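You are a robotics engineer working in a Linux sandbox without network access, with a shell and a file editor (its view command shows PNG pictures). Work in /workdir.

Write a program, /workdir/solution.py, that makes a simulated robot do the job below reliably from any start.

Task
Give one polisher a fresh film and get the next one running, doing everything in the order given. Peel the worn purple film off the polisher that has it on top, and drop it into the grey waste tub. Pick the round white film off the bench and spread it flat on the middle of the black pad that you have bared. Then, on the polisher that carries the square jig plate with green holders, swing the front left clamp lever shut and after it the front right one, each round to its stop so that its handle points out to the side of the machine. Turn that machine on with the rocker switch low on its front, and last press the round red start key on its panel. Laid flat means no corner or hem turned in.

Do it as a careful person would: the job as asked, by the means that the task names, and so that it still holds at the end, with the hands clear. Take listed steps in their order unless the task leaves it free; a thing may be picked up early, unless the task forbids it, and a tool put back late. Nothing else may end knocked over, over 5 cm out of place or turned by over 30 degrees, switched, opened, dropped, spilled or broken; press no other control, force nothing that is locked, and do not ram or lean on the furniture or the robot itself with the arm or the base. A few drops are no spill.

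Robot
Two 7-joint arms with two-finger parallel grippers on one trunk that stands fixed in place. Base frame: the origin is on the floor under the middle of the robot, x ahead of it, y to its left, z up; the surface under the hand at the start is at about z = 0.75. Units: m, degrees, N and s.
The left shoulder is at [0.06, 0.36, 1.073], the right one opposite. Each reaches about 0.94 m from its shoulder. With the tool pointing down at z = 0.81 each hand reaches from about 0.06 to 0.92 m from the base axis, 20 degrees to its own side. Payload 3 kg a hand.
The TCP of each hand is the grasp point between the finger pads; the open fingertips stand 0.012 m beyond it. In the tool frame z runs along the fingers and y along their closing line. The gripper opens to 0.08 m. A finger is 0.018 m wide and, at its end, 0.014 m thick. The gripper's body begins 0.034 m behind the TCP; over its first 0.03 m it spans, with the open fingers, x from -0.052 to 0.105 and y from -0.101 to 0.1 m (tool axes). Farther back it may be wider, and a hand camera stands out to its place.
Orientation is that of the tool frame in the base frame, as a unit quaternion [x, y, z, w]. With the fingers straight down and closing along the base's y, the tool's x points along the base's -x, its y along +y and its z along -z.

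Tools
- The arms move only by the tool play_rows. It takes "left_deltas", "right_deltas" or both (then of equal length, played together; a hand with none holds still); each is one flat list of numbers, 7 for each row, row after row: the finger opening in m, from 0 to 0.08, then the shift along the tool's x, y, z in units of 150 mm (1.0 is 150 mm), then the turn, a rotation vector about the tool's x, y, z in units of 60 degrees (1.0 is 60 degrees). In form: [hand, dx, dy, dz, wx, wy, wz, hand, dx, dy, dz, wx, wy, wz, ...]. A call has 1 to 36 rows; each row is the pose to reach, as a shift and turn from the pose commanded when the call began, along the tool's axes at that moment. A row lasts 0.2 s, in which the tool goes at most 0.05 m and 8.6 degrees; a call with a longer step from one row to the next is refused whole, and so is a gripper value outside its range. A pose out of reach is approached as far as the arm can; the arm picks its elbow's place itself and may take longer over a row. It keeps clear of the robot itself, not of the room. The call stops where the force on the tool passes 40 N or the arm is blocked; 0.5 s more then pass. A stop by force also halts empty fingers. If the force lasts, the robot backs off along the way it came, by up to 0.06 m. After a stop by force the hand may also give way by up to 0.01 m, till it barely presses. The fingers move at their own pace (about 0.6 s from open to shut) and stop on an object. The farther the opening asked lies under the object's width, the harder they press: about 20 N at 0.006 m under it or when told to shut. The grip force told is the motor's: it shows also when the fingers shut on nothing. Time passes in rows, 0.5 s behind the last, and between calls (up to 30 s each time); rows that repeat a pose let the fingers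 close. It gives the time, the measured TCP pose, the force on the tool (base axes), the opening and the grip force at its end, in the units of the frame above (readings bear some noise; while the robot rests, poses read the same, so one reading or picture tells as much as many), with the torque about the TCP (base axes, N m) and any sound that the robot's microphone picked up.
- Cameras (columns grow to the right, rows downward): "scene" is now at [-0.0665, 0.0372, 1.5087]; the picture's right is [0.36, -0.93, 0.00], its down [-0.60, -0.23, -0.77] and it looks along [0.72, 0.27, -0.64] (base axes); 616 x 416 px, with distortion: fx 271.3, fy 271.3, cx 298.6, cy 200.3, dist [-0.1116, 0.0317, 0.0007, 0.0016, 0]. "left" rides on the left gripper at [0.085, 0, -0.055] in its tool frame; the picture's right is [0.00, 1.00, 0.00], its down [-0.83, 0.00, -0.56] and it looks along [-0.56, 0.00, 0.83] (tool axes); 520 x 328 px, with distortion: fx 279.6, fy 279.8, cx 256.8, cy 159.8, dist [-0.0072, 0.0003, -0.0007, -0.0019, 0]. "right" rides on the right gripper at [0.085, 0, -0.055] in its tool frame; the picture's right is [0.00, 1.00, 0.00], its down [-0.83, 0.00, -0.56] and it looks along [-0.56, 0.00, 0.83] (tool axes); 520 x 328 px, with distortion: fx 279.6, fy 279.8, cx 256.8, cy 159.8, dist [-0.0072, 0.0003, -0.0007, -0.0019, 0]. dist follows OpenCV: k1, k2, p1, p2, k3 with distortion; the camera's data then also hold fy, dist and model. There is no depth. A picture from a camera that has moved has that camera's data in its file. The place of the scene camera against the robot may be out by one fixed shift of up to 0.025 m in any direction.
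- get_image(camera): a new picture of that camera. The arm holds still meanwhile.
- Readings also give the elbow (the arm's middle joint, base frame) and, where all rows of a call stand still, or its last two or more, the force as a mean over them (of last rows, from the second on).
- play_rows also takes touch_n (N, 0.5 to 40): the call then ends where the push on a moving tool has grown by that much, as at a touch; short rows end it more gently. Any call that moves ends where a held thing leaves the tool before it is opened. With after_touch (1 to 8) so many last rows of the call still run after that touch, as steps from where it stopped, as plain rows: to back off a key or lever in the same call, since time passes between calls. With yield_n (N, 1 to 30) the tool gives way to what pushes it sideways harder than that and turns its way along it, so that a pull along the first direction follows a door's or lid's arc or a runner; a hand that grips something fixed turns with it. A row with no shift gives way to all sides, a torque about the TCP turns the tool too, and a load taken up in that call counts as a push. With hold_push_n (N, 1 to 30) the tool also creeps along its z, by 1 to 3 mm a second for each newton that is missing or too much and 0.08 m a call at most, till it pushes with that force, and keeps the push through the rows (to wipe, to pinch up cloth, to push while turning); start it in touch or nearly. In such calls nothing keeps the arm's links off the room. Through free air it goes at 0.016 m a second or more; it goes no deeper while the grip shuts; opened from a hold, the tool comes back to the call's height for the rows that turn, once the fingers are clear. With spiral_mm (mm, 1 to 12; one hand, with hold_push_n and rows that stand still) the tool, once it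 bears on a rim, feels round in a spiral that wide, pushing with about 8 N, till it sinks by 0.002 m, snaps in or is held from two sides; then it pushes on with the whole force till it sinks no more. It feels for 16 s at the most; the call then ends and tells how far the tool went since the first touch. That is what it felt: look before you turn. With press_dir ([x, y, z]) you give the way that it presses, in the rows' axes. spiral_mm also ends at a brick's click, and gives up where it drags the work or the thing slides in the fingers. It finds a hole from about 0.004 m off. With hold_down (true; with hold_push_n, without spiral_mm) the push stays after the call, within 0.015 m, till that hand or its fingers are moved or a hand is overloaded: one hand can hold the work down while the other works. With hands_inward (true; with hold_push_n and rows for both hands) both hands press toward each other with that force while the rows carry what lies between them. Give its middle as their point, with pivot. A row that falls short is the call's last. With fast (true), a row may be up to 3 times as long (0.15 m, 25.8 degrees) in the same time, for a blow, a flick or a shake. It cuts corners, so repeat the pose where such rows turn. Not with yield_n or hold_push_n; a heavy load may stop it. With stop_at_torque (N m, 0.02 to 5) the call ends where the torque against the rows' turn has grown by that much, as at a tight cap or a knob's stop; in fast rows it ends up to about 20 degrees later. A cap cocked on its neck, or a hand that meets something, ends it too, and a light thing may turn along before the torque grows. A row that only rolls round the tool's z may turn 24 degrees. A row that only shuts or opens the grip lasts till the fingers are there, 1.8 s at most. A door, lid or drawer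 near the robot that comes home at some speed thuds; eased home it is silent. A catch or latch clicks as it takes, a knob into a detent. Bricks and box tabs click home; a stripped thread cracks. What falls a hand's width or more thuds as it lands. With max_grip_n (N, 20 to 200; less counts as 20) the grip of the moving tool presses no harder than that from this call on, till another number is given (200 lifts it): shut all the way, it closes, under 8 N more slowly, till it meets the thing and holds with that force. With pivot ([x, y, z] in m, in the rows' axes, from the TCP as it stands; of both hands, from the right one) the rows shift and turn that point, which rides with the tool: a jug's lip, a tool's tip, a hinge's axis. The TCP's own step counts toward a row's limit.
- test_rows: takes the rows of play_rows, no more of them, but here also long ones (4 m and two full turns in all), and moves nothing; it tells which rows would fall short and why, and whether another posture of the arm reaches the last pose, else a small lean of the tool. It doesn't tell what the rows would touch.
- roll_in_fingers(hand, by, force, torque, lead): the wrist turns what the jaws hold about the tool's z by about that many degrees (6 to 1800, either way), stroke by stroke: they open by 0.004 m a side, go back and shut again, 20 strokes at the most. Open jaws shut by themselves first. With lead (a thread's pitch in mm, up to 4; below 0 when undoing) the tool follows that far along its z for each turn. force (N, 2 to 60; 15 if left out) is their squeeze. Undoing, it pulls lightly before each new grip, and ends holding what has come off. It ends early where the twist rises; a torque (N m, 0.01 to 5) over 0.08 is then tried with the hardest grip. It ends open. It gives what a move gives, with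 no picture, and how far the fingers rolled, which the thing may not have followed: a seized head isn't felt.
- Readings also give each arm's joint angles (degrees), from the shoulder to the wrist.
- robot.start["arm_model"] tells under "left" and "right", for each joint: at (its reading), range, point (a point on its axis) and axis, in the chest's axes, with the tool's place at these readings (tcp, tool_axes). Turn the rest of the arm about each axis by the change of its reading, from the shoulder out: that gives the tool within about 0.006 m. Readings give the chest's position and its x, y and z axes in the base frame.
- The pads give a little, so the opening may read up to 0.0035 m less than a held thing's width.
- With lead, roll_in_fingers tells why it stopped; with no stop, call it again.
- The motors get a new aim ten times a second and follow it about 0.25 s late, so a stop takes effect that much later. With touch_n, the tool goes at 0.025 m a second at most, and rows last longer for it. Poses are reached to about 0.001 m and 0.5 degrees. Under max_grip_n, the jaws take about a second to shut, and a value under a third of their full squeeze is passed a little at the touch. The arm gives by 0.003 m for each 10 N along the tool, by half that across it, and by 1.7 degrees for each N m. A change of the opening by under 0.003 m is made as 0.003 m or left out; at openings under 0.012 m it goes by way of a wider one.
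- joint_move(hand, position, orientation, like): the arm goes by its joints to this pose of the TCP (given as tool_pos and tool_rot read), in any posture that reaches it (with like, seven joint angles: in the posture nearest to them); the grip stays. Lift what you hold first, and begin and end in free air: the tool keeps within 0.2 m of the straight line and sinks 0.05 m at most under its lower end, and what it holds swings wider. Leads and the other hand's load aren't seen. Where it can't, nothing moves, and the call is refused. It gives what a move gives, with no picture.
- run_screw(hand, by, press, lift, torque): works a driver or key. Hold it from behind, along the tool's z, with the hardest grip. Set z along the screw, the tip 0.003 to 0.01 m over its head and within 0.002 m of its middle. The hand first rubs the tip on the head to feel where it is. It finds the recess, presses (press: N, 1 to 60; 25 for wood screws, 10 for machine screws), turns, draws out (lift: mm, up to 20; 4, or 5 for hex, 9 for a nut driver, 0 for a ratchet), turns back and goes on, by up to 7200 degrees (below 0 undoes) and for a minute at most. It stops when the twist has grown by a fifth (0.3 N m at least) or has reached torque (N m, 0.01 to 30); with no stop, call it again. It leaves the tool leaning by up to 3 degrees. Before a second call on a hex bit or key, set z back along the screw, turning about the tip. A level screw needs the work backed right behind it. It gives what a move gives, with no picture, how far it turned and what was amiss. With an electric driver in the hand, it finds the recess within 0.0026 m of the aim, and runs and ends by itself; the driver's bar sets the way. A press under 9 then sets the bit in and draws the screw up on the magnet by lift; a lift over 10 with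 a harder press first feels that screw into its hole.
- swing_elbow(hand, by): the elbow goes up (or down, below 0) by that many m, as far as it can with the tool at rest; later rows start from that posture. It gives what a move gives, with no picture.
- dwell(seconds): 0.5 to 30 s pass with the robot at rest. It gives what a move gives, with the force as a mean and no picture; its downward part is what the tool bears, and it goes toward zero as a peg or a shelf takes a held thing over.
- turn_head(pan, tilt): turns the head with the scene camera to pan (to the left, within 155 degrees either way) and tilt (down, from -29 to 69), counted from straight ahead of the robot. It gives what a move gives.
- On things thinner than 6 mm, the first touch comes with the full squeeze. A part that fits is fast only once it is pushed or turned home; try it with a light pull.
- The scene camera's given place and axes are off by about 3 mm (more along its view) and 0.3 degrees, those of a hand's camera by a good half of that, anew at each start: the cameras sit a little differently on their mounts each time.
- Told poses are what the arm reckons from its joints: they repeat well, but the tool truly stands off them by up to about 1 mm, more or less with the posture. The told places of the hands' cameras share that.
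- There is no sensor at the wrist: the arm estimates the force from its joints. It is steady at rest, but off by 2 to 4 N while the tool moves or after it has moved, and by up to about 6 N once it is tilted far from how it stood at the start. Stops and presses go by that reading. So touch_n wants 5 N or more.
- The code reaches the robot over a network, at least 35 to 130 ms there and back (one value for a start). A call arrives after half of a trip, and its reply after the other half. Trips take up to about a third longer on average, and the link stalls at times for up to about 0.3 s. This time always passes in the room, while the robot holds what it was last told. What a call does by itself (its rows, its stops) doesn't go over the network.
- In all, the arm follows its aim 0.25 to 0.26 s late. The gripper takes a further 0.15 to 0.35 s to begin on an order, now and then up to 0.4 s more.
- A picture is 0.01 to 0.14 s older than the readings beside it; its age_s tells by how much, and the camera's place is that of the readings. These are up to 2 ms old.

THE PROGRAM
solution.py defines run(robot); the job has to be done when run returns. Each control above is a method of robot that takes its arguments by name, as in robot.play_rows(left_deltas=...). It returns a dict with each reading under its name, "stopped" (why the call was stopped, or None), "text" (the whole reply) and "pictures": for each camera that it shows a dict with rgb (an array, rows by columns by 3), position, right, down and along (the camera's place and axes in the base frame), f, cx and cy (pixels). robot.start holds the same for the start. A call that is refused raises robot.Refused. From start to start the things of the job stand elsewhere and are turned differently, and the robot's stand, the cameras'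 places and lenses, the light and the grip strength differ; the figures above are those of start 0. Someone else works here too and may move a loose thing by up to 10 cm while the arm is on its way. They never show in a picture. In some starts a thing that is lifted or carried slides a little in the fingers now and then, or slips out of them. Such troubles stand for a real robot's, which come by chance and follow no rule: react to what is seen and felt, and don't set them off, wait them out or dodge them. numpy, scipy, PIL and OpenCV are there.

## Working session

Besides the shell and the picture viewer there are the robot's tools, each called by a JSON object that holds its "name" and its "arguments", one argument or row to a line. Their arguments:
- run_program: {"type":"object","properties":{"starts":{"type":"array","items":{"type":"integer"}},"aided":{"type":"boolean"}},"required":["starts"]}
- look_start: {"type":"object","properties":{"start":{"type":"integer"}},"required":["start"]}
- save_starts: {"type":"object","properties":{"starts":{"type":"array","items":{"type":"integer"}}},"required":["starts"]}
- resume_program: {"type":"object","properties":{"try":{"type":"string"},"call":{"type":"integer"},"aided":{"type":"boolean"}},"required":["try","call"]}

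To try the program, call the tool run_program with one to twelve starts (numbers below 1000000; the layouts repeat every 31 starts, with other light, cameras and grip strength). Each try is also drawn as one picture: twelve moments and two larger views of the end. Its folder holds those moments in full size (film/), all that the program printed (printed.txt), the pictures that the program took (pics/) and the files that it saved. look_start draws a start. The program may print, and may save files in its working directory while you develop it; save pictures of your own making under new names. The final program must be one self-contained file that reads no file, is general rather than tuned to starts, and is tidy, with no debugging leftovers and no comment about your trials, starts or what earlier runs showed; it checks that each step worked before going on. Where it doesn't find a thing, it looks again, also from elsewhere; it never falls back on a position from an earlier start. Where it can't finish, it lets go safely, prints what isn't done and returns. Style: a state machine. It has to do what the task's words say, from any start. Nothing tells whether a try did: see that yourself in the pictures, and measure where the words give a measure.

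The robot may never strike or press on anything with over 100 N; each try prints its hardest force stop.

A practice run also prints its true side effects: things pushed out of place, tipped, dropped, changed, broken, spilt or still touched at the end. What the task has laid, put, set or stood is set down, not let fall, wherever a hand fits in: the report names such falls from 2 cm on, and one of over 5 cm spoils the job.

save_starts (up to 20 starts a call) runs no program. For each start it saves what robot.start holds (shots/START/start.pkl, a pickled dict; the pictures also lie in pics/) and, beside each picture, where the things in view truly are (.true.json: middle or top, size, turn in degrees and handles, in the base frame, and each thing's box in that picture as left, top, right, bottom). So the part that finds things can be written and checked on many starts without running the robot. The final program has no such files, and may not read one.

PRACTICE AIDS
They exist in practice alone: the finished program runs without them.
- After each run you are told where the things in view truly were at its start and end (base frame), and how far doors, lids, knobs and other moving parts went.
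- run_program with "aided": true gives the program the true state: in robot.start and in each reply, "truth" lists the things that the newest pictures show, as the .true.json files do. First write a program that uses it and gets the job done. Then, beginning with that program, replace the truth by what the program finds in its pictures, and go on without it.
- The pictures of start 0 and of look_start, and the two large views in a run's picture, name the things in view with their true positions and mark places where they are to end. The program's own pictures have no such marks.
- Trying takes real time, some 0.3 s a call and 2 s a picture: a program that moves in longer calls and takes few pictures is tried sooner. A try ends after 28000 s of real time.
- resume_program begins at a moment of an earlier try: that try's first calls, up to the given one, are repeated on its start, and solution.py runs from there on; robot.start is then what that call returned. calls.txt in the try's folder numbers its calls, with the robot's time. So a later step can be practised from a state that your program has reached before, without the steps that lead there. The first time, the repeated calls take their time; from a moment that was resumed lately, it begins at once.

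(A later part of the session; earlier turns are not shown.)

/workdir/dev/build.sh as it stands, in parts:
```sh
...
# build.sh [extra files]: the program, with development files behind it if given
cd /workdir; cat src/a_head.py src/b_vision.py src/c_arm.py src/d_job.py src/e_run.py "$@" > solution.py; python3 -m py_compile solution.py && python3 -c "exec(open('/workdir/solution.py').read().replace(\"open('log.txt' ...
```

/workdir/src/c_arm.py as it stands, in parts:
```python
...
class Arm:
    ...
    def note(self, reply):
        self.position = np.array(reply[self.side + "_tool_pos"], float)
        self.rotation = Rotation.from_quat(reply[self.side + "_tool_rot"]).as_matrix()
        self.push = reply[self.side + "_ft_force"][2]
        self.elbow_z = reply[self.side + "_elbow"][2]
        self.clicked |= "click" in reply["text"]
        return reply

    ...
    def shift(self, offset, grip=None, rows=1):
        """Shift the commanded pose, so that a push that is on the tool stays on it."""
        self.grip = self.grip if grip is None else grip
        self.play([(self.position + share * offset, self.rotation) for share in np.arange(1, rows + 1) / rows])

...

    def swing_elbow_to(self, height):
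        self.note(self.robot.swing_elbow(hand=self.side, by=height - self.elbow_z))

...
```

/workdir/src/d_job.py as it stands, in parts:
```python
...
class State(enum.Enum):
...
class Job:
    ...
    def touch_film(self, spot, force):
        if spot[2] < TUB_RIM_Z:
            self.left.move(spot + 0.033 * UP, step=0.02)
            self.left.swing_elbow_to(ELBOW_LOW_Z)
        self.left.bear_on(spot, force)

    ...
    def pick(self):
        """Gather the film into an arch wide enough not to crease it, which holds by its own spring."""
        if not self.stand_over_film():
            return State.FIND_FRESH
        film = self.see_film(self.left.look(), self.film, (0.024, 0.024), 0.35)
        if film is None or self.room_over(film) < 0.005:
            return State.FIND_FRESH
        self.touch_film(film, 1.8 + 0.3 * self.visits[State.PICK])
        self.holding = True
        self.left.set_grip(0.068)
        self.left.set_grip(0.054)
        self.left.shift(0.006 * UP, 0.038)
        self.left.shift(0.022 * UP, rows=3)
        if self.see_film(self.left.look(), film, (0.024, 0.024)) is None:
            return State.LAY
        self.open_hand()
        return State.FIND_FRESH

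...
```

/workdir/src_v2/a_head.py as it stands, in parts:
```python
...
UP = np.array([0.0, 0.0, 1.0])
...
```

```bash
cd /workdir; cp -r src src_v3; python3 - <<'E'
import re
p='src/c_arm.py'; s=open(p).read()
s=s.replace('''    def swing_elbow_to(self, height):''','''    def narrow_to(self, opening):
        """Close the fingers slowly, by 4 mm a row."""
        openings = np.arange(self.grip - 0.004, opening - 0.001, -0.004)
        self.note(self.robot.play_rows(**{self.side + "_deltas": np.outer(openings, np.eye(7)[0]).ravel().tolist()}))
        self.grip = opening

    def swing_elbow_to(self, height):''')
open(p,'w').write(s)
p='src/d_job.py'; s=open(p).read()
old=s[s.index('        self.touch_film(film, 1.8 + 0.3'):s.index('        self.left.shift(0.022 * UP, rows=3)')]
s=s.replace(old,'''        self.touch_film(film, 1.7 + 0.3 * self.visits[State.PICK])
        self.holding = True
        self.left.narrow_to(0.068)
        self.left.narrow_to(0.056)
        self.left.shift(0.003 * UP, 0.045)
        self.left.shift(0.003 * UP, 0.03)
''')
open(p,'w').write(s)
E
dev/build.sh dev/log.py
```

```text
built
```

{"name": "run_program", "arguments": {
  "starts": [104,106,113,115,95,98,105,99],
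  "aided": true
}}

```text
start 104: the program ran to its end; ended at 194 s after 107 calls; force stops 0; side effects: none; picture: runs/033_start104/film.png
truly, at the start (base frame, m): polishing film middle [0.712, 0.419, 1.019], its own corners [[0.667, 0.464, 1.019], [0.667, 0.374, 1.019], [0.757, 0.374, 1.019], [0.757, 0.464, 1.019]], 100% lying open; waste water tub middle [0.413, 0.23, 0.8], turned 79.0 degrees; polishing film middle [0.44, 0.4, 0.75], its own corners [[0.395, 0.445, 0.75], [0.395, 0.355, 0.75], [0.485, 0.355, 0.75], [0.485, 0.445, 0.75]], 100% lying open; first polisher pad seat top [0.712, 0.419, 1.019], turned -90.0 degrees; front left clamp lever middle [0.608, 0.014, 1.043], turned to 115.0 degrees (shut 0.0, open 115.0); front right clamp lever middle [0.602, -0.162, 1.043], turned to 115.0 degrees (shut 0.0, open 115.0); mains switch middle [0.539, -0.152, 0.785], turned to -12.0 degrees (shut -12.0, open 12.0); start key middle [0.559, -0.125, 0.87], slid to -0.0 (shut 0.0, open 0.001); front right clamp lever middle [0.597, 0.324, 1.043], turned to 112.0 degrees (shut 0.0, open 115.0); front left clamp lever middle [0.601, 0.501, 1.043], turned to 115.0 degrees (shut 0.0, open 115.0); rubber polishing pad middle [0.712, 0.419, 1.016], turned -90.0 degrees; green-holder polishing jig middle [0.711, -0.073, 1.029], turned -91.0 degrees; platen middle [0.712, 0.419, 1.008], turned to -0.0 degrees (shut 0.0, open 360.0); back right clamp lever middle [0.813, 0.325, 1.043], turned to 115.0 degrees (shut 0.0, open 115.0); back right clamp lever middle [0.801, -0.181, 1.043], turned to 0.0 degrees (shut 0.0, open 115.0); back left clamp lever middle [0.811, 0.502, 1.043], turned to 115.0 degrees (shut 0.0, open 115.0)
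truly, at the end (base frame, m): polishing film middle [0.413, 0.23, 0.768], its own corners [[0.354, 0.216, 0.758], [0.428, 0.172, 0.755], [0.471, 0.246, 0.776], [0.401, 0.289, 0.769]], 99% lying open; waste water tub middle [0.413, 0.23, 0.8], turned 79.0 degrees; polishing film middle [0.713, 0.418, 1.019], its own corners [[0.666, 0.461, 1.019], [0.669, 0.371, 1.019], [0.759, 0.375, 1.019], [0.756, 0.465, 1.019]], 100% lying open; first polisher pad seat top [0.712, 0.419, 1.019], turned -90.0 degrees; front left clamp lever middle [0.614, 0.036, 1.043], turned to 0.0 degrees (shut 0.0, open 115.0); front right clamp lever middle [0.619, -0.179, 1.043], turned to 0.0 degrees (shut 0.0, open 115.0); mains switch middle [0.539, -0.152, 0.785], turned to 12.0 degrees (shut -12.0, open 12.0); start key middle [0.559, -0.125, 0.87], slid to -0.0 (shut 0.0, open 0.001); front right clamp lever middle [0.597, 0.324, 1.043], turned to 112.0 degrees (shut 0.0, open 115.0); front left clamp lever middle [0.601, 0.501, 1.043], turned to 115.0 degrees (shut 0.0, open 115.0); rubber polishing pad middle [0.712, 0.419, 1.016], turned -90.0 degrees; platen middle [0.712, 0.419, 1.008], turned to 0.0 degrees (shut 0.0, open 360.0); start key middle [0.554, 0.361, 0.87], slid to -0.0 (shut 0.0, open 0.001); back right clamp lever middle [0.813, 0.325, 1.043], turned to 115.0 degrees (shut 0.0, open 115.0); back left clamp lever middle [0.811, 0.502, 1.043], turned to 115.0 degrees (shut 0.0, open 115.0); bottle cap middle [0.66, -0.505, 0.902], turned -70.0 degrees
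truly, parts that move: front left clamp lever turns from 0 (shut) to 115 (open) degrees: 115 at the start, -0 to 115 on the way, 0 at the end; front right clamp lever turns from 0 (shut) to 115 (open) degrees: 115 at the start, -0 to 115 on the way, 0 at the end; mains switch turns from -12 (shut) to 12 (open) degrees: -12 at the start, -12 to 12 on the way, 12 at the end; start key slides from 0 (shut) to 1 (open) mm: -0 at the start, -0 to 1 on the way, -0 at the end; front right clamp lever turns from 0 (shut) to 115 (open) degrees: 112 at the start, 112 to 112 on the way, 112 at the end; front left clamp lever turns from 0 (shut) to 115 (open) degrees: 115 at the start, 115 to 115 on the way, 115 at the end; platen turns from 0 (shut) to 360 (open) degrees: -0 at the start, -2790.2 to -0 on the way, 0 at the end; back right clamp lever turns from 0 (shut) to 115 (open) degrees: 115 at the start, 115 to 115 on the way, 115 at the end
The job is done.

start 106: the program ran to its end; ended at 185 s after 109 calls; force stops 0; side effects: none; picture: runs/033_start106/film.png
truly, at the start (base frame, m): polishing film middle [0.712, 0.469, 1.019], its own corners [[0.667, 0.514, 1.019], [0.667, 0.424, 1.019], [0.757, 0.424, 1.019], [0.757, 0.514, 1.019]], 100% lying open; waste water tub middle [0.426, 0.297, 0.8], turned 1.0 degrees; polishing film middle [0.44, 0.45, 0.75], its own corners [[0.395, 0.495, 0.75], [0.395, 0.405, 0.75], [0.485, 0.405, 0.75], [0.485, 0.495, 0.75]], 100% lying open; first polisher pad seat top [0.712, 0.469, 1.019], turned -90.0 degrees; front left clamp lever middle [0.608, 0.064, 1.043], turned to 115.0 degrees (shut 0.0, open 115.0); front right clamp lever middle [0.602, -0.112, 1.043], turned to 115.0 degrees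 (shut 0.0, open 115.0); mains switch middle [0.539, -0.102, 0.785], turned to -12.0 degrees (shut -12.0, open 12.0); start key middle [0.559, -0.075, 0.87], slid to -0.0 (shut 0.0, open 0.001); front right clamp lever middle [0.597, 0.374, 1.043], turned to 112.0 degrees (shut 0.0, open 115.0); front left clamp lever middle [0.601, 0.551, 1.043], turned to 115.0 degrees (shut 0.0, open 115.0); rubber polishing pad middle [0.712, 0.469, 1.016], turned -90.0 degrees; platen middle [0.712, 0.469, 1.008], turned to -0.0 degrees (shut 0.0, open 360.0); back right clamp lever middle [0.813, 0.376, 1.043], turned to 115.0 degrees (shut 0.0, open 115.0); back left clamp lever middle [0.81, 0.553, 1.043], turned to 115.0 degrees (shut 0.0, open 115.0); green-holder polishing jig middle [0.711, -0.022, 1.029], turned -91.0 degrees; start key middle [0.554, 0.412, 0.87], slid to -0.0 (shut 0.0, open 0.001)
truly, at the end (base frame, m): polishing film middle [0.425, 0.297, 0.77], its own corners [[0.381, 0.333, 0.762], [0.383, 0.256, 0.763], [0.471, 0.259, 0.767], [0.465, 0.338, 0.775]], 89% lying open; waste water tub middle [0.426, 0.297, 0.8], turned 1.0 degrees; polishing film middle [0.711, 0.47, 1.019], its own corners [[0.664, 0.512, 1.02], [0.669, 0.422, 1.019], [0.759, 0.428, 1.019], [0.753, 0.518, 1.019]], 100% lying open; first polisher pad seat top [0.712, 0.469, 1.019], turned -90.0 degrees; front left clamp lever middle [0.614, 0.086, 1.043], turned to 0.0 degrees (shut 0.0, open 115.0); front right clamp lever middle [0.619, -0.129, 1.043], turned to 0.0 degrees (shut 0.0, open 115.0); mains switch middle [0.539, -0.102, 0.785], turned to 12.0 degrees (shut -12.0, open 12.0); start key middle [0.559, -0.075, 0.87], slid to -0.0 (shut 0.0, open 0.001); front right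 clamp lever middle [0.597, 0.374, 1.043], turned to 112.0 degrees (shut 0.0, open 115.0); front left clamp lever middle [0.601, 0.551, 1.043], turned to 115.0 degrees (shut 0.0, open 115.0); rubber polishing pad middle [0.712, 0.469, 1.016], turned -90.0 degrees; platen middle [0.712, 0.469, 1.008], turned to 0.0 degrees (shut 0.0, open 360.0); start key middle [0.554, 0.412, 0.87], slid to -0.0 (shut 0.0, open 0.001); back right clamp lever middle [0.813, 0.376, 1.043], turned to 115.0 degrees (shut 0.0, open 115.0); back left clamp lever middle [0.81, 0.553, 1.043], turned to 115.0 degrees (shut 0.0, open 115.0); bottle cap middle [0.66, -0.455, 0.902], turned -70.0 degrees
truly, parts that move: front left clamp lever turns from 0 (shut) to 115 (open) degrees: 115 at the start, -0 to 115 on the way, 0 at the end; front right clamp lever turns from 0 (shut) to 115 (open) degrees: 115 at the start, -0 to 115 on the way, 0 at the end; mains switch turns from -12 (shut) to 12 (open) degrees: -12 at the start, -12 to 12 on the way, 12 at the end; start key slides from 0 (shut) to 1 (open) mm: -0 at the start, -0 to 0.9 on the way, -0 at the end; front right clamp lever turns from 0 (shut) to 115 (open) degrees: 112 at the start, 112 to 112 on the way, 112 at the end; front left clamp lever turns from 0 (shut) to 115 (open) degrees: 115 at the start, 115 to 115 on the way, 115 at the end; platen turns from 0 (shut) to 360 (open) degrees: -0 at the start, -399.6 to -0 on the way, 0 at the end; back right clamp lever turns from 0 (shut) to 115 (open) degrees: 115 at the start, 0 to 115 on the way, 115 at the end
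The job is done.

start 113: the program ran to its end; ended at 175 s after 100 calls; force stops 0; side effects: none; picture: runs/033_start113/film.png
truly, at the start (base frame, m): polishing film middle [0.712, 0.369, 1.019], its own corners [[0.667, 0.414, 1.019], [0.667, 0.324, 1.019], [0.757, 0.324, 1.019], [0.757, 0.414, 1.019]], 100% lying open; waste water tub middle [0.42, 0.169, 0.8], turned -17.0 degrees; polishing film middle [0.44, 0.35, 0.75], its own corners [[0.395, 0.395, 0.75], [0.395, 0.305, 0.75], [0.485, 0.305, 0.75], [0.485, 0.395, 0.75]], 100% lying open; first polisher pad seat top [0.712, 0.369, 1.019], turned -90.0 degrees; front left clamp lever middle [0.608, -0.036, 1.043], turned to 115.0 degrees (shut 0.0, open 115.0); front right clamp lever middle [0.602, -0.212, 1.043], turned to 115.0 degrees (shut 0.0, open 115.0); mains switch middle [0.539, -0.202, 0.785], turned to -12.0 degrees (shut -12.0, open 12.0); start key middle [0.559, -0.175, 0.87], slid to -0.0 (shut 0.0, open 0.001); front right clamp lever middle [0.597, 0.274, 1.043], turned to 112.0 degrees (shut 0.0, open 115.0); front left clamp lever middle [0.601, 0.451, 1.043], turned to 115.0 degrees (shut 0.0, open 115.0); rubber polishing pad middle [0.712, 0.369, 1.016], turned -90.0 degrees; platen middle [0.712, 0.369, 1.008], turned to -0.0 degrees (shut 0.0, open 360.0); green-holder polishing jig middle [0.711, -0.122, 1.029], turned -91.0 degrees; back right clamp lever middle [0.813, 0.276, 1.043], turned to 115.0 degrees (shut 0.0, open 115.0); back right clamp lever middle [0.801, -0.231, 1.043], turned to 0.0 degrees (shut 0.0, open 115.0); platen middle [0.718, -0.119, 1.008], turned to 0.0 degrees (shut 0.0, open 360.0)
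truly, at the end (base frame, m): polishing film middle [0.421, 0.167, 0.772], its own corners [[0.38, 0.209, 0.775], [0.376, 0.129, 0.769], [0.461, 0.124, 0.771], [0.465, 0.204, 0.766]], 90% lying open; waste water tub middle [0.42, 0.169, 0.8], turned -17.0 degrees; polishing film middle [0.711, 0.369, 1.019], its own corners [[0.664, 0.412, 1.019], [0.668, 0.322, 1.019], [0.758, 0.326, 1.019], [0.754, 0.415, 1.019]], 100% lying open; first polisher pad seat top [0.712, 0.369, 1.019], turned -90.0 degrees; front left clamp lever middle [0.614, -0.014, 1.043], turned to 0.0 degrees (shut 0.0, open 115.0); front right clamp lever middle [0.619, -0.229, 1.043], turned to 0.0 degrees (shut 0.0, open 115.0); mains switch middle [0.539, -0.202, 0.785], turned to 12.0 degrees (shut -12.0, open 12.0); start key middle [0.559, -0.175, 0.87], slid to -0.0 (shut 0.0, open 0.001); front right clamp lever middle [0.597, 0.274, 1.043], turned to 112.0 degrees (shut 0.0, open 115.0); front left clamp lever middle [0.601, 0.451, 1.043], turned to 115.0 degrees (shut 0.0, open 115.0); rubber polishing pad middle [0.712, 0.369, 1.016], turned -90.0 degrees; platen middle [0.712, 0.369, 1.008], turned to 0.0 degrees (shut 0.0, open 360.0); back right clamp lever middle [0.813, 0.276, 1.043], turned to 115.0 degrees (shut 0.0, open 115.0); back left clamp lever middle [0.81, 0.453, 1.043], turned to 115.0 degrees (shut 0.0, open 115.0); bottle cap middle [0.66, -0.555, 0.902], turned -70.0 degrees; bottle cap middle [0.563, 0.067, 0.902], turned -70.0 degrees
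truly, parts that move: front left clamp lever turns from 0 (shut) to 115 (open) degrees: 115 at the start, -0 to 115 on the way, 0 at the end; front right clamp lever turns from 0 (shut) to 115 (open) degrees: 115 at the start, -0 to 115 on the way, 0 at the end; mains switch turns from -12 (shut) to 12 (open) degrees: -12 at the start, -12 to 12 on the way, 12 at the end; start key slides from 0 (shut) to 1 (open) mm: -0 at the start, -0 to 0.7 on the way, -0 at the end; front right clamp lever turns from 0 (shut) to 115 (open) degrees: 112 at the start, 112 to 112 on the way, 112 at the end; front left clamp lever turns from 0 (shut) to 115 (open) degrees: 115 at the start, 115 to 115 on the way, 115 at the end; platen turns from 0 (shut) to 360 (open) degrees: -0 at the start, -0 to -0 on the way, -0 at the end; back right clamp lever turns from 0 (shut) to 115 (open) degrees: 115 at the start, 115 to 115 on the way, 115 at the end
The job is done.

start 115: the program ran to its end; ended at 116 s after 72 calls; force stops 0; side effects: none; picture: runs/033_start115/film.png
truly, at the start (base frame, m): polishing film middle [0.562, 0.469, 1.019], its own corners [[0.517, 0.514, 1.019], [0.517, 0.424, 1.019], [0.607, 0.424, 1.019], [0.607, 0.514, 1.019]], 100% lying open; waste water tub middle [0.265, 0.184, 0.8], turned -104.0 degrees; polishing film middle [0.29, 0.45, 0.75], its own corners [[0.245, 0.495, 0.75], [0.245, 0.405, 0.75], [0.335, 0.405, 0.75], [0.335, 0.495, 0.75]], 100% lying open; first polisher pad seat top [0.562, 0.469, 1.019], turned -90.0 degrees; front left clamp lever middle [0.458, 0.064, 1.043], turned to 115.0 degrees (shut 0.0, open 115.0); front right clamp lever middle [0.452, -0.112, 1.043], turned to 115.0 degrees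 (shut 0.0, open 115.0); mains switch middle [0.389, -0.102, 0.785], turned to -12.0 degrees (shut -12.0, open 12.0); start key middle [0.409, -0.075, 0.87], slid to -0.0 (shut 0.0, open 0.001); green-holder polishing jig middle [0.561, -0.022, 1.029], turned -91.0 degrees; back right clamp lever middle [0.651, -0.131, 1.043], turned to 0.0 degrees (shut 0.0, open 115.0); front right clamp lever middle [0.447, 0.374, 1.043], turned to 112.0 degrees (shut 0.0, open 115.0); back right clamp lever middle [0.663, 0.375, 1.043], turned to 115.0 degrees (shut 0.0, open 115.0); rubber polishing pad middle [0.562, 0.469, 1.016], turned -90.0 degrees; back left clamp lever middle [0.658, 0.084, 1.043], turned to 0.0 degrees (shut 0.0, open 115.0); platen middle [0.562, 0.469, 1.008], turned to -0.0 degrees (shut 0.0, open 360.0); front left clamp lever middle [0.451, 0.551, 1.043], turned to 115.0 degrees (shut 0.0, open 115.0)
truly, at the end (base frame, m): polishing film middle [0.566, 0.474, 1.025], its own corners [[0.519, 0.514, 1.019], [0.526, 0.429, 1.027], [0.612, 0.433, 1.025], [0.606, 0.52, 1.022]], 100% lying open; waste water tub middle [0.265, 0.184, 0.8], turned -104.0 degrees; polishing film middle [0.29, 0.45, 0.75], its own corners [[0.245, 0.495, 0.75], [0.245, 0.405, 0.75], [0.335, 0.405, 0.75], [0.335, 0.495, 0.75]], 100% lying open; first polisher pad seat top [0.562, 0.469, 1.019], turned -90.0 degrees; front left clamp lever middle [0.458, 0.064, 1.043], turned to 115.0 degrees (shut 0.0, open 115.0); front right clamp lever middle [0.452, -0.112, 1.043], turned to 115.0 degrees (shut 0.0, open 115.0); mains switch middle [0.389, -0.102, 0.785], turned to -12.0 degrees (shut -12.0, open 12.0); start key middle [0.409, -0.075, 0.87], slid to -0.0 (shut 0.0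, open 0.001); front right clamp lever middle [0.447, 0.374, 1.043], turned to 112.0 degrees (shut 0.0, open 115.0); front left clamp lever middle [0.451, 0.551, 1.043], turned to 115.0 degrees (shut 0.0, open 115.0); front left clamp lever middle [0.617, -0.715, 1.043], turned to 115.0 degrees (shut 0.0, open 115.0); rubber polishing pad middle [0.562, 0.469, 1.016], turned -90.0 degrees; platen middle [0.562, 0.469, 1.008], turned to 0.0 degrees (shut 0.0, open 360.0); bottle cap middle [0.51, -0.455, 0.902], turned -70.0 degrees; start key middle [0.404, 0.411, 0.87], slid to -0.0 (shut 0.0, open 0.001); clear key middle [0.404, 0.434, 0.87], slid to -0.0 (shut 0.0, open 0.001)
truly, parts that move: front left clamp lever turns from 0 (shut) to 115 (open) degrees: 115 at the start, 115 to 115 on the way, 115 at the end; front right clamp lever turns from 0 (shut) to 115 (open) degrees: 115 at the start, 115 to 115 on the way, 115 at the end; mains switch turns from -12 (shut) to 12 (open) degrees: -12 at the start, -12 to -12 on the way, -12 at the end; start key slides from 0 (shut) to 1 (open) mm: -0 at the start, -0 to -0 on the way, -0 at the end; back right clamp lever turns from 0 (shut) to 115 (open) degrees: 0 at the start, 0 to 0 on the way, 0 at the end; front right clamp lever turns from 0 (shut) to 115 (open) degrees: 112 at the start, 112 to 112 on the way, 112 at the end; back right clamp lever turns from 0 (shut) to 115 (open) degrees: 115 at the start, 115 to 115 on the way, 115 at the end; back left clamp lever turns from 0 (shut) to 115 (open) degrees: 0 at the start, 0 to 115 on the way, 115 at the end
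Could not drop the purple film into the tub: there is no room for the hand over the tub.
Could not drop the purple film into the tub: there is no room for the hand over the tub.
Could not drop the purple film into the tub: there is no room for the hand over the tub.
Could not drop the purple film into the tub: there is no room for the hand over the tub.
Could not drop the purple film into the tub: there is no room for the hand over the tub.
Could not drop the purple film into the tub: there is no room for the hand over the tub.
Not done: find the tub; drop the purple film into the tub; find the white film; pick the white film up; lay the white film on the pad; spread the white film on the middle of the pad; shut the front left lever; shut the front right lever; turn the jig polisher on; press its start key.

start 95: the program ran to its end; ended at 207 s after 144 calls; force stops 0; side effects: none; picture: runs/033_start95/film.png
truly, at the start (base frame, m): polishing film middle [0.612, 0.419, 1.019], its own corners [[0.567, 0.464, 1.019], [0.567, 0.374, 1.019], [0.657, 0.374, 1.019], [0.657, 0.464, 1.019]], 100% lying open; waste water tub middle [0.309, 0.083, 0.8], turned 88.0 degrees; polishing film middle [0.34, 0.4, 0.75], its own corners [[0.295, 0.445, 0.75], [0.295, 0.355, 0.75], [0.385, 0.355, 0.75], [0.385, 0.445, 0.75]], 100% lying open; first polisher pad seat top [0.612, 0.419, 1.019], turned -90.0 degrees; front left clamp lever middle [0.508, 0.014, 1.043], turned to 115.0 degrees (shut 0.0, open 115.0); front right clamp lever middle [0.502, -0.162, 1.043], turned to 115.0 degrees (shut 0.0, open 115.0); mains switch middle [0.439, -0.152, 0.785], turned to -12.0 degrees (shut -12.0, open 12.0); start key middle [0.459, -0.125,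 0.87], slid to -0.0 (shut 0.0, open 0.001); back right clamp lever middle [0.701, -0.181, 1.043], turned to 0.0 degrees (shut 0.0, open 115.0); front right clamp lever middle [0.497, 0.324, 1.043], turned to 112.0 degrees (shut 0.0, open 115.0); green-holder polishing jig middle [0.611, -0.073, 1.029], turned -91.0 degrees; back left clamp lever middle [0.708, 0.034, 1.043], turned to 0.0 degrees (shut 0.0, open 115.0); back right clamp lever middle [0.713, 0.325, 1.043], turned to 115.0 degrees (shut 0.0, open 115.0); rubber polishing pad middle [0.612, 0.419, 1.016], turned -90.0 degrees; platen middle [0.612, 0.419, 1.008], turned to -0.0 degrees (shut 0.0, open 360.0); front left clamp lever middle [0.501, 0.501, 1.043], turned to 115.0 degrees (shut 0.0, open 115.0)
truly, at the end (base frame, m): polishing film middle [0.31, 0.087, 0.772], its own corners [[0.251, 0.072, 0.777], [0.321, 0.027, 0.773], [0.365, 0.101, 0.754], [0.298, 0.144, 0.758]], 96% lying open; waste water tub middle [0.309, 0.083, 0.8], turned 88.0 degrees; polishing film middle [0.605, 0.411, 1.032], its own corners [[0.562, 0.45, 1.026], [0.566, 0.367, 1.018], [0.65, 0.372, 1.033], [0.638, 0.453, 1.051]], 88% lying open; first polisher pad seat top [0.612, 0.419, 1.019], turned -90.0 degrees; front left clamp lever middle [0.508, 0.014, 1.043], turned to 115.0 degrees (shut 0.0, open 115.0); front right clamp lever middle [0.502, -0.162, 1.043], turned to 115.0 degrees (shut 0.0, open 115.0); mains switch middle [0.439, -0.152, 0.785], turned to -12.0 degrees (shut -12.0, open 12.0); start key middle [0.459, -0.125, 0.87], slid to -0.0 (shut 0.0, open 0.001); front right clamp lever middle [0.497, 0.324, 1.043], turned to 112.0 degrees (shut 0.0, open 115.0); front left clamp lever middle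 [0.501, 0.501, 1.043], turned to 115.0 degrees (shut 0.0, open 115.0); rubber polishing pad middle [0.612, 0.419, 1.016], turned -90.0 degrees; platen middle [0.612, 0.419, 1.008], turned to 0.0 degrees (shut 0.0, open 360.0); bottle cap middle [0.56, -0.505, 0.902], turned -70.0 degrees; front left clamp lever middle [0.667, -0.765, 1.043], turned to 115.0 degrees (shut 0.0, open 115.0); start key middle [0.454, 0.361, 0.87], slid to -0.0 (shut 0.0, open 0.001); clear key middle [0.454, 0.384, 0.87], slid to -0.0 (shut 0.0, open 0.001)
truly, parts that move: front left clamp lever turns from 0 (shut) to 115 (open) degrees: 115 at the start, 115 to 115 on the way, 115 at the end; front right clamp lever turns from 0 (shut) to 115 (open) degrees: 115 at the start, 115 to 115 on the way, 115 at the end; mains switch turns from -12 (shut) to 12 (open) degrees: -12 at the start, -12 to -12 on the way, -12 at the end; start key slides from 0 (shut) to 1 (open) mm: -0 at the start, -0 to -0 on the way, -0 at the end; back right clamp lever turns from 0 (shut) to 115 (open) degrees: 0 at the start, 0 to 0 on the way, 0 at the end; front right clamp lever turns from 0 (shut) to 115 (open) degrees: 112 at the start, 112 to 112 on the way, 112 at the end; back left clamp lever turns from 0 (shut) to 115 (open) degrees: 0 at the start, 0 to 115 on the way, 115 at the end; back right clamp lever turns from 0 (shut) to 115 (open) degrees: 115 at the start, 115 to 115 on the way, 115 at the end
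Could not pick the white film up: there is no room for the hand near the film.
Could not pick the white film up: there is no room for the hand near the film.
Could not pick the white film up: there is no room for the hand near the film.
Could not pick the white film up: there is no room for the hand near the film.
Not done: find the white film; pick the white film up; lay the white film on the pad; spread the white film on the middle of the pad; shut the front left lever; shut the front right lever; turn the jig polisher on; press its start key.

start 98: the program ran to its end; ended at 156 s after 87 calls; force stops 0; side effects: none; picture: runs/033_start98/film.png
truly, at the start (base frame, m): polishing film middle [0.662, 0.419, 1.019], its own corners [[0.617, 0.464, 1.019], [0.617, 0.374, 1.019], [0.707, 0.374, 1.019], [0.707, 0.464, 1.019]], 100% lying open; waste water tub middle [0.359, 0.064, 0.8], turned 3.0 degrees; polishing film middle [0.39, 0.4, 0.75], its own corners [[0.345, 0.445, 0.75], [0.345, 0.355, 0.75], [0.435, 0.355, 0.75], [0.435, 0.445, 0.75]], 100% lying open; first polisher pad seat top [0.662, 0.419, 1.019], turned -90.0 degrees; front left clamp lever middle [0.558, 0.014, 1.043], turned to 115.0 degrees (shut 0.0, open 115.0); front right clamp lever middle [0.552, -0.162, 1.043], turned to 115.0 degrees (shut 0.0, open 115.0); mains switch middle [0.489, -0.152, 0.785], turned to -12.0 degrees (shut -12.0, open 12.0); start key middle [0.509, -0.125, 0.87], slid to -0.0 (shut 0.0, open 0.001); front right clamp lever middle [0.547, 0.324, 1.043], turned to 112.0 degrees (shut 0.0, open 115.0); back right clamp lever middle [0.751, -0.181, 1.043], turned to 0.0 degrees (shut 0.0, open 115.0); green-holder polishing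 jig middle [0.661, -0.073, 1.029], turned -91.0 degrees; back right clamp lever middle [0.763, 0.325, 1.043], turned to 115.0 degrees (shut 0.0, open 115.0); rubber polishing pad middle [0.662, 0.419, 1.016], turned -90.0 degrees; front left clamp lever middle [0.551, 0.501, 1.043], turned to 115.0 degrees (shut 0.0, open 115.0); platen middle [0.662, 0.419, 1.008], turned to -0.0 degrees (shut 0.0, open 360.0); back left clamp lever middle [0.758, 0.034, 1.043], turned to 0.0 degrees (shut 0.0, open 115.0)
truly, at the end (base frame, m): polishing film middle [0.357, 0.063, 0.767], its own corners [[0.313, 0.103, 0.764], [0.315, 0.022, 0.766], [0.402, 0.027, 0.76], [0.401, 0.103, 0.763]], 91% lying open; waste water tub middle [0.359, 0.064, 0.8], turned 3.0 degrees; polishing film middle [0.659, 0.418, 1.019], its own corners [[0.605, 0.451, 1.019], [0.626, 0.363, 1.019], [0.714, 0.385, 1.019], [0.692, 0.472, 1.019]], 100% lying open; first polisher pad seat top [0.662, 0.419, 1.019], turned -90.0 degrees; front left clamp lever middle [0.564, 0.036, 1.043], turned to 0.0 degrees (shut 0.0, open 115.0); front right clamp lever middle [0.569, -0.179, 1.043], turned to 0.0 degrees (shut 0.0, open 115.0); mains switch middle [0.489, -0.152, 0.785], turned to 12.0 degrees (shut -12.0, open 12.0); start key middle [0.509, -0.125, 0.87], slid to -0.0 (shut 0.0, open 0.001); front right clamp lever middle [0.547, 0.324, 1.043], turned to 112.0 degrees (shut 0.0, open 115.0); front left clamp lever middle [0.551, 0.501, 1.043], turned to 115.0 degrees (shut 0.0, open 115.0); rubber polishing pad middle [0.662, 0.419, 1.016], turned -90.0 degrees; platen middle [0.662, 0.419, 1.008], turned to -0.0 degrees (shut 0.0, open 360.0); start key middle [0.504, 0.361, 0.87], slid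 to -0.0 (shut 0.0, open 0.001); bottle cap middle [0.61, -0.505, 0.902], turned -70.0 degrees; back right clamp lever middle [0.763, 0.325, 1.043], turned to 115.0 degrees (shut 0.0, open 115.0); back left clamp lever middle [0.761, 0.502, 1.043], turned to 115.0 degrees (shut 0.0, open 115.0)
truly, parts that move: front left clamp lever turns from 0 (shut) to 115 (open) degrees: 115 at the start, -0 to 115 on the way, 0 at the end; front right clamp lever turns from 0 (shut) to 115 (open) degrees: 115 at the start, -0 to 115 on the way, 0 at the end; mains switch turns from -12 (shut) to 12 (open) degrees: -12 at the start, -12 to 12 on the way, 12 at the end; start key slides from 0 (shut) to 1 (open) mm: -0 at the start, -0 to 0.8 on the way, -0 at the end; front right clamp lever turns from 0 (shut) to 115 (open) degrees: 112 at the start, 112 to 112 on the way, 112 at the end; back right clamp lever turns from 0 (shut) to 115 (open) degrees: 0 at the start, 0 to 0 on the way, 0 at the end; back right clamp lever turns from 0 (shut) to 115 (open) degrees: 115 at the start, 115 to 115 on the way, 115 at the end; front left clamp lever turns from 0 (shut) to 115 (open) degrees: 115 at the start, 115 to 115 on the way, 115 at the end
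The job is done.

start 105: the program ran to its end; ended at 151 s after 87 calls; force stops 0; side effects: none; picture: runs/033_start105/film.png
truly, at the start (base frame, m): polishing film middle [0.812, 0.419, 1.019], its own corners [[0.767, 0.464, 1.019], [0.767, 0.374, 1.019], [0.857, 0.374, 1.019], [0.857, 0.464, 1.019]], 100% lying open; waste water tub middle [0.525, 0.062, 0.8], turned -3.0 degrees; polishing film middle [0.54, 0.4, 0.75], its own corners [[0.495, 0.445, 0.75], [0.495, 0.355, 0.75], [0.585, 0.355, 0.75], [0.585, 0.445, 0.75]], 100% lying open; first polisher pad seat top [0.812, 0.419, 1.019], turned -90.0 degrees; front left clamp lever middle [0.708, 0.014, 1.043], turned to 115.0 degrees (shut 0.0, open 115.0); front right clamp lever middle [0.702, -0.162, 1.043], turned to 115.0 degrees (shut 0.0, open 115.0); mains switch middle [0.639, -0.152, 0.785], turned to -12.0 degrees (shut -12.0, open 12.0); start key middle [0.659, -0.125, 0.87], slid to -0.0 (shut 0.0, open 0.001); front right clamp lever middle [0.697, 0.324, 1.043], turned to 112.0 degrees (shut 0.0, open 115.0); front left clamp lever middle [0.701, 0.501, 1.043], turned to 115.0 degrees (shut 0.0, open 115.0); bottle cap middle [0.663, 0.117, 0.902], turned -70.0 degrees; rubber polishing pad middle [0.812, 0.419, 1.016], turned -90.0 degrees; start key middle [0.654, 0.362, 0.87], slid to -0.0 (shut 0.0, open 0.001); platen middle [0.812, 0.419, 1.008], turned to -0.0 degrees (shut 0.0, open 360.0); clear key middle [0.654, 0.384, 0.87], slid to -0.0 (shut 0.0, open 0.001); jog key middle [0.654, 0.406, 0.87], slid to -0.0 (shut 0.0, open 0.001)
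truly, at the end (base frame, m): polishing film middle [0.524, 0.062, 0.766], its own corners [[0.479, 0.102, 0.758], [0.484, 0.02, 0.76], [0.569, 0.027, 0.766], [0.567, 0.103, 0.77]], 90% lying open; waste water tub middle [0.525, 0.062, 0.8], turned -3.0 degrees; polishing film middle [0.814, 0.421, 1.019], its own corners [[0.768, 0.465, 1.019], [0.769, 0.376, 1.019], [0.859, 0.376, 1.019], [0.858, 0.466, 1.019]], 100% lying open; first polisher pad seat top [0.812, 0.419, 1.019], turned -90.0 degrees; front left clamp lever middle [0.714, 0.036, 1.043], turned to 0.0 degrees (shut 0.0, open 115.0); front right clamp lever middle [0.719, -0.179, 1.043], turned to 0.0 degrees (shut 0.0, open 115.0); mains switch middle [0.639, -0.152, 0.785], turned to 12.0 degrees (shut -12.0, open 12.0); start key middle [0.659, -0.125, 0.87], slid to -0.0 (shut 0.0, open 0.001); front right clamp lever middle [0.697, 0.324, 1.043], turned to 112.0 degrees (shut 0.0, open 115.0); front left clamp lever middle [0.701, 0.501, 1.043], turned to 115.0 degrees (shut 0.0, open 115.0); rubber polishing pad middle [0.812, 0.419, 1.016], turned -90.0 degrees; platen middle [0.812, 0.419, 1.008], turned to -0.0 degrees (shut 0.0, open 360.0); start key middle [0.654, 0.362, 0.87], slid to -0.0 (shut 0.0, open 0.001); back right clamp lever middle [0.913, 0.326, 1.043], turned to 115.0 degrees (shut 0.0, open 115.0); back left clamp lever middle [0.91, 0.503, 1.043], turned to 115.0 degrees (shut 0.0, open 115.0); bottle cap middle [0.663, 0.117, 0.902], turned -70.0 degrees
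truly, parts that move: front left clamp lever turns from 0 (shut) to 115 (open) degrees: 115 at the start, -0 to 115 on the way, 0 at the end; front right clamp lever turns from 0 (shut) to 115 (open) degrees: 115 at the start, -0 to 115 on the way, 0 at the end; mains switch turns from -12 (shut) to 12 (open) degrees: -12 at the start, -12 to 12 on the way, 12 at the end; start key slides from 0 (shut) to 1 (open) mm: -0 at the start, -0 to 1 on the way, -0 at the end; front right clamp lever turns from 0 (shut) to 115 (open) degrees: 112 at the start, 112 to 112 on the way, 112 at the end; front left clamp lever turns from 0 (shut) to 115 (open) degrees: 115 at the start, 115 to 115 on the way, 115 at the end; platen turns from 0 (shut) to 360 (open) degrees: -0 at the start, -942 to -0 on the way, -0 at the end; clear key slides from 0 (shut) to 1 (open) mm: -0 at the start, -0 to -0 on the way, -0 at the end
The job is done.

start 99: the program ran to its end; ended at 171 s after 99 calls; force stops 0; side effects: none; picture: runs/033_start99/film.png
truly, at the start (base frame, m): polishing film middle [0.762, 0.419, 1.019], its own corners [[0.717, 0.464, 1.019], [0.717, 0.374, 1.019], [0.807, 0.374, 1.019], [0.807, 0.464, 1.019]], 100% lying open; waste water tub middle [0.462, -0.021, 0.8], turned -72.0 degrees; polishing film middle [0.49, 0.4, 0.75], its own corners [[0.445, 0.445, 0.75], [0.445, 0.355, 0.75], [0.535, 0.355, 0.75], [0.535, 0.445, 0.75]], 100% lying open; first polisher pad seat top [0.762, 0.419, 1.019], turned -90.0 degrees; front left clamp lever middle [0.658, 0.014, 1.043], turned to 115.0 degrees (shut 0.0, open 115.0); front right clamp lever middle [0.652, -0.162, 1.043], turned to 115.0 degrees (shut 0.0, open 115.0);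 mains switch middle [0.589, -0.152, 0.785], turned to -12.0 degrees (shut -12.0, open 12.0); start key middle [0.609, -0.125, 0.87], slid to -0.0 (shut 0.0, open 0.001); front right clamp lever middle [0.647, 0.324, 1.043], turned to 112.0 degrees (shut 0.0, open 115.0); front left clamp lever middle [0.651, 0.501, 1.043], turned to 115.0 degrees (shut 0.0, open 115.0); rubber polishing pad middle [0.762, 0.419, 1.016], turned -90.0 degrees; platen middle [0.762, 0.419, 1.008], turned to -0.0 degrees (shut 0.0, open 360.0); back right clamp lever middle [0.863, 0.326, 1.043], turned to 115.0 degrees (shut 0.0, open 115.0); green-holder polishing jig middle [0.761, -0.072, 1.029], turned -91.0 degrees; back left clamp lever middle [0.86, 0.503, 1.043], turned to 115.0 degrees (shut 0.0, open 115.0); start key middle [0.604, 0.362, 0.87], slid to -0.0 (shut 0.0, open 0.001)
truly, at the end (base frame, m): polishing film middle [0.464, -0.028, 0.766], its own corners [[0.468, 0.03, 0.754], [0.405, -0.02, 0.757], [0.461, -0.087, 0.756], [0.524, -0.036, 0.772]], 98% lying open; waste water tub middle [0.462, -0.021, 0.8], turned -72.0 degrees; polishing film middle [0.761, 0.419, 1.019], its own corners [[0.712, 0.459, 1.021], [0.722, 0.37, 1.019], [0.811, 0.38, 1.019], [0.801, 0.469, 1.019]], 100% lying open; first polisher pad seat top [0.762, 0.419, 1.019], turned -90.0 degrees; front left clamp lever middle [0.664, 0.036, 1.043], turned to 0.0 degrees (shut 0.0, open 115.0); front right clamp lever middle [0.669, -0.179, 1.043], turned to 0.0 degrees (shut 0.0, open 115.0); mains switch middle [0.589, -0.152, 0.785], turned to 12.0 degrees (shut -12.0, open 12.0); start key middle [0.609, -0.125, 0.87], slid to -0.0 (shut 0.0, open 0.001); front right clamp lever middle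 [0.647, 0.324, 1.043], turned to 112.0 degrees (shut 0.0, open 115.0); front left clamp lever middle [0.651, 0.501, 1.043], turned to 115.0 degrees (shut 0.0, open 115.0); rubber polishing pad middle [0.762, 0.419, 1.016], turned -90.0 degrees; platen middle [0.762, 0.419, 1.008], turned to 0.0 degrees (shut 0.0, open 360.0); start key middle [0.604, 0.362, 0.87], slid to -0.0 (shut 0.0, open 0.001); clear key middle [0.604, 0.384, 0.87], slid to -0.0 (shut 0.0, open 0.001); jog key middle [0.604, 0.406, 0.87], slid to -0.0 (shut 0.0, open 0.001); back right clamp lever middle [0.863, 0.326, 1.043], turned to 115.0 degrees (shut 0.0, open 115.0)
truly, parts that move: front left clamp lever turns from 0 (shut) to 115 (open) degrees: 115 at the start, -0 to 115 on the way, 0 at the end; front right clamp lever turns from 0 (shut) to 115 (open) degrees: 115 at the start, -0 to 115 on the way, 0 at the end; mains switch turns from -12 (shut) to 12 (open) degrees: -12 at the start, -12 to 12 on the way, 12 at the end; start key slides from 0 (shut) to 1 (open) mm: -0 at the start, -0 to 0.9 on the way, -0 at the end; front right clamp lever turns from 0 (shut) to 115 (open) degrees: 112 at the start, 112 to 112 on the way, 112 at the end; front left clamp lever turns from 0 (shut) to 115 (open) degrees: 115 at the start, 115 to 115 on the way, 115 at the end; platen turns from 0 (shut) to 360 (open) degrees: -0 at the start, -365.9 to -0 on the way, 0 at the end; back right clamp lever turns from 0 (shut) to 115 (open) degrees: 115 at the start, 0 to 115 on the way, 115 at the end
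The job is done.
```

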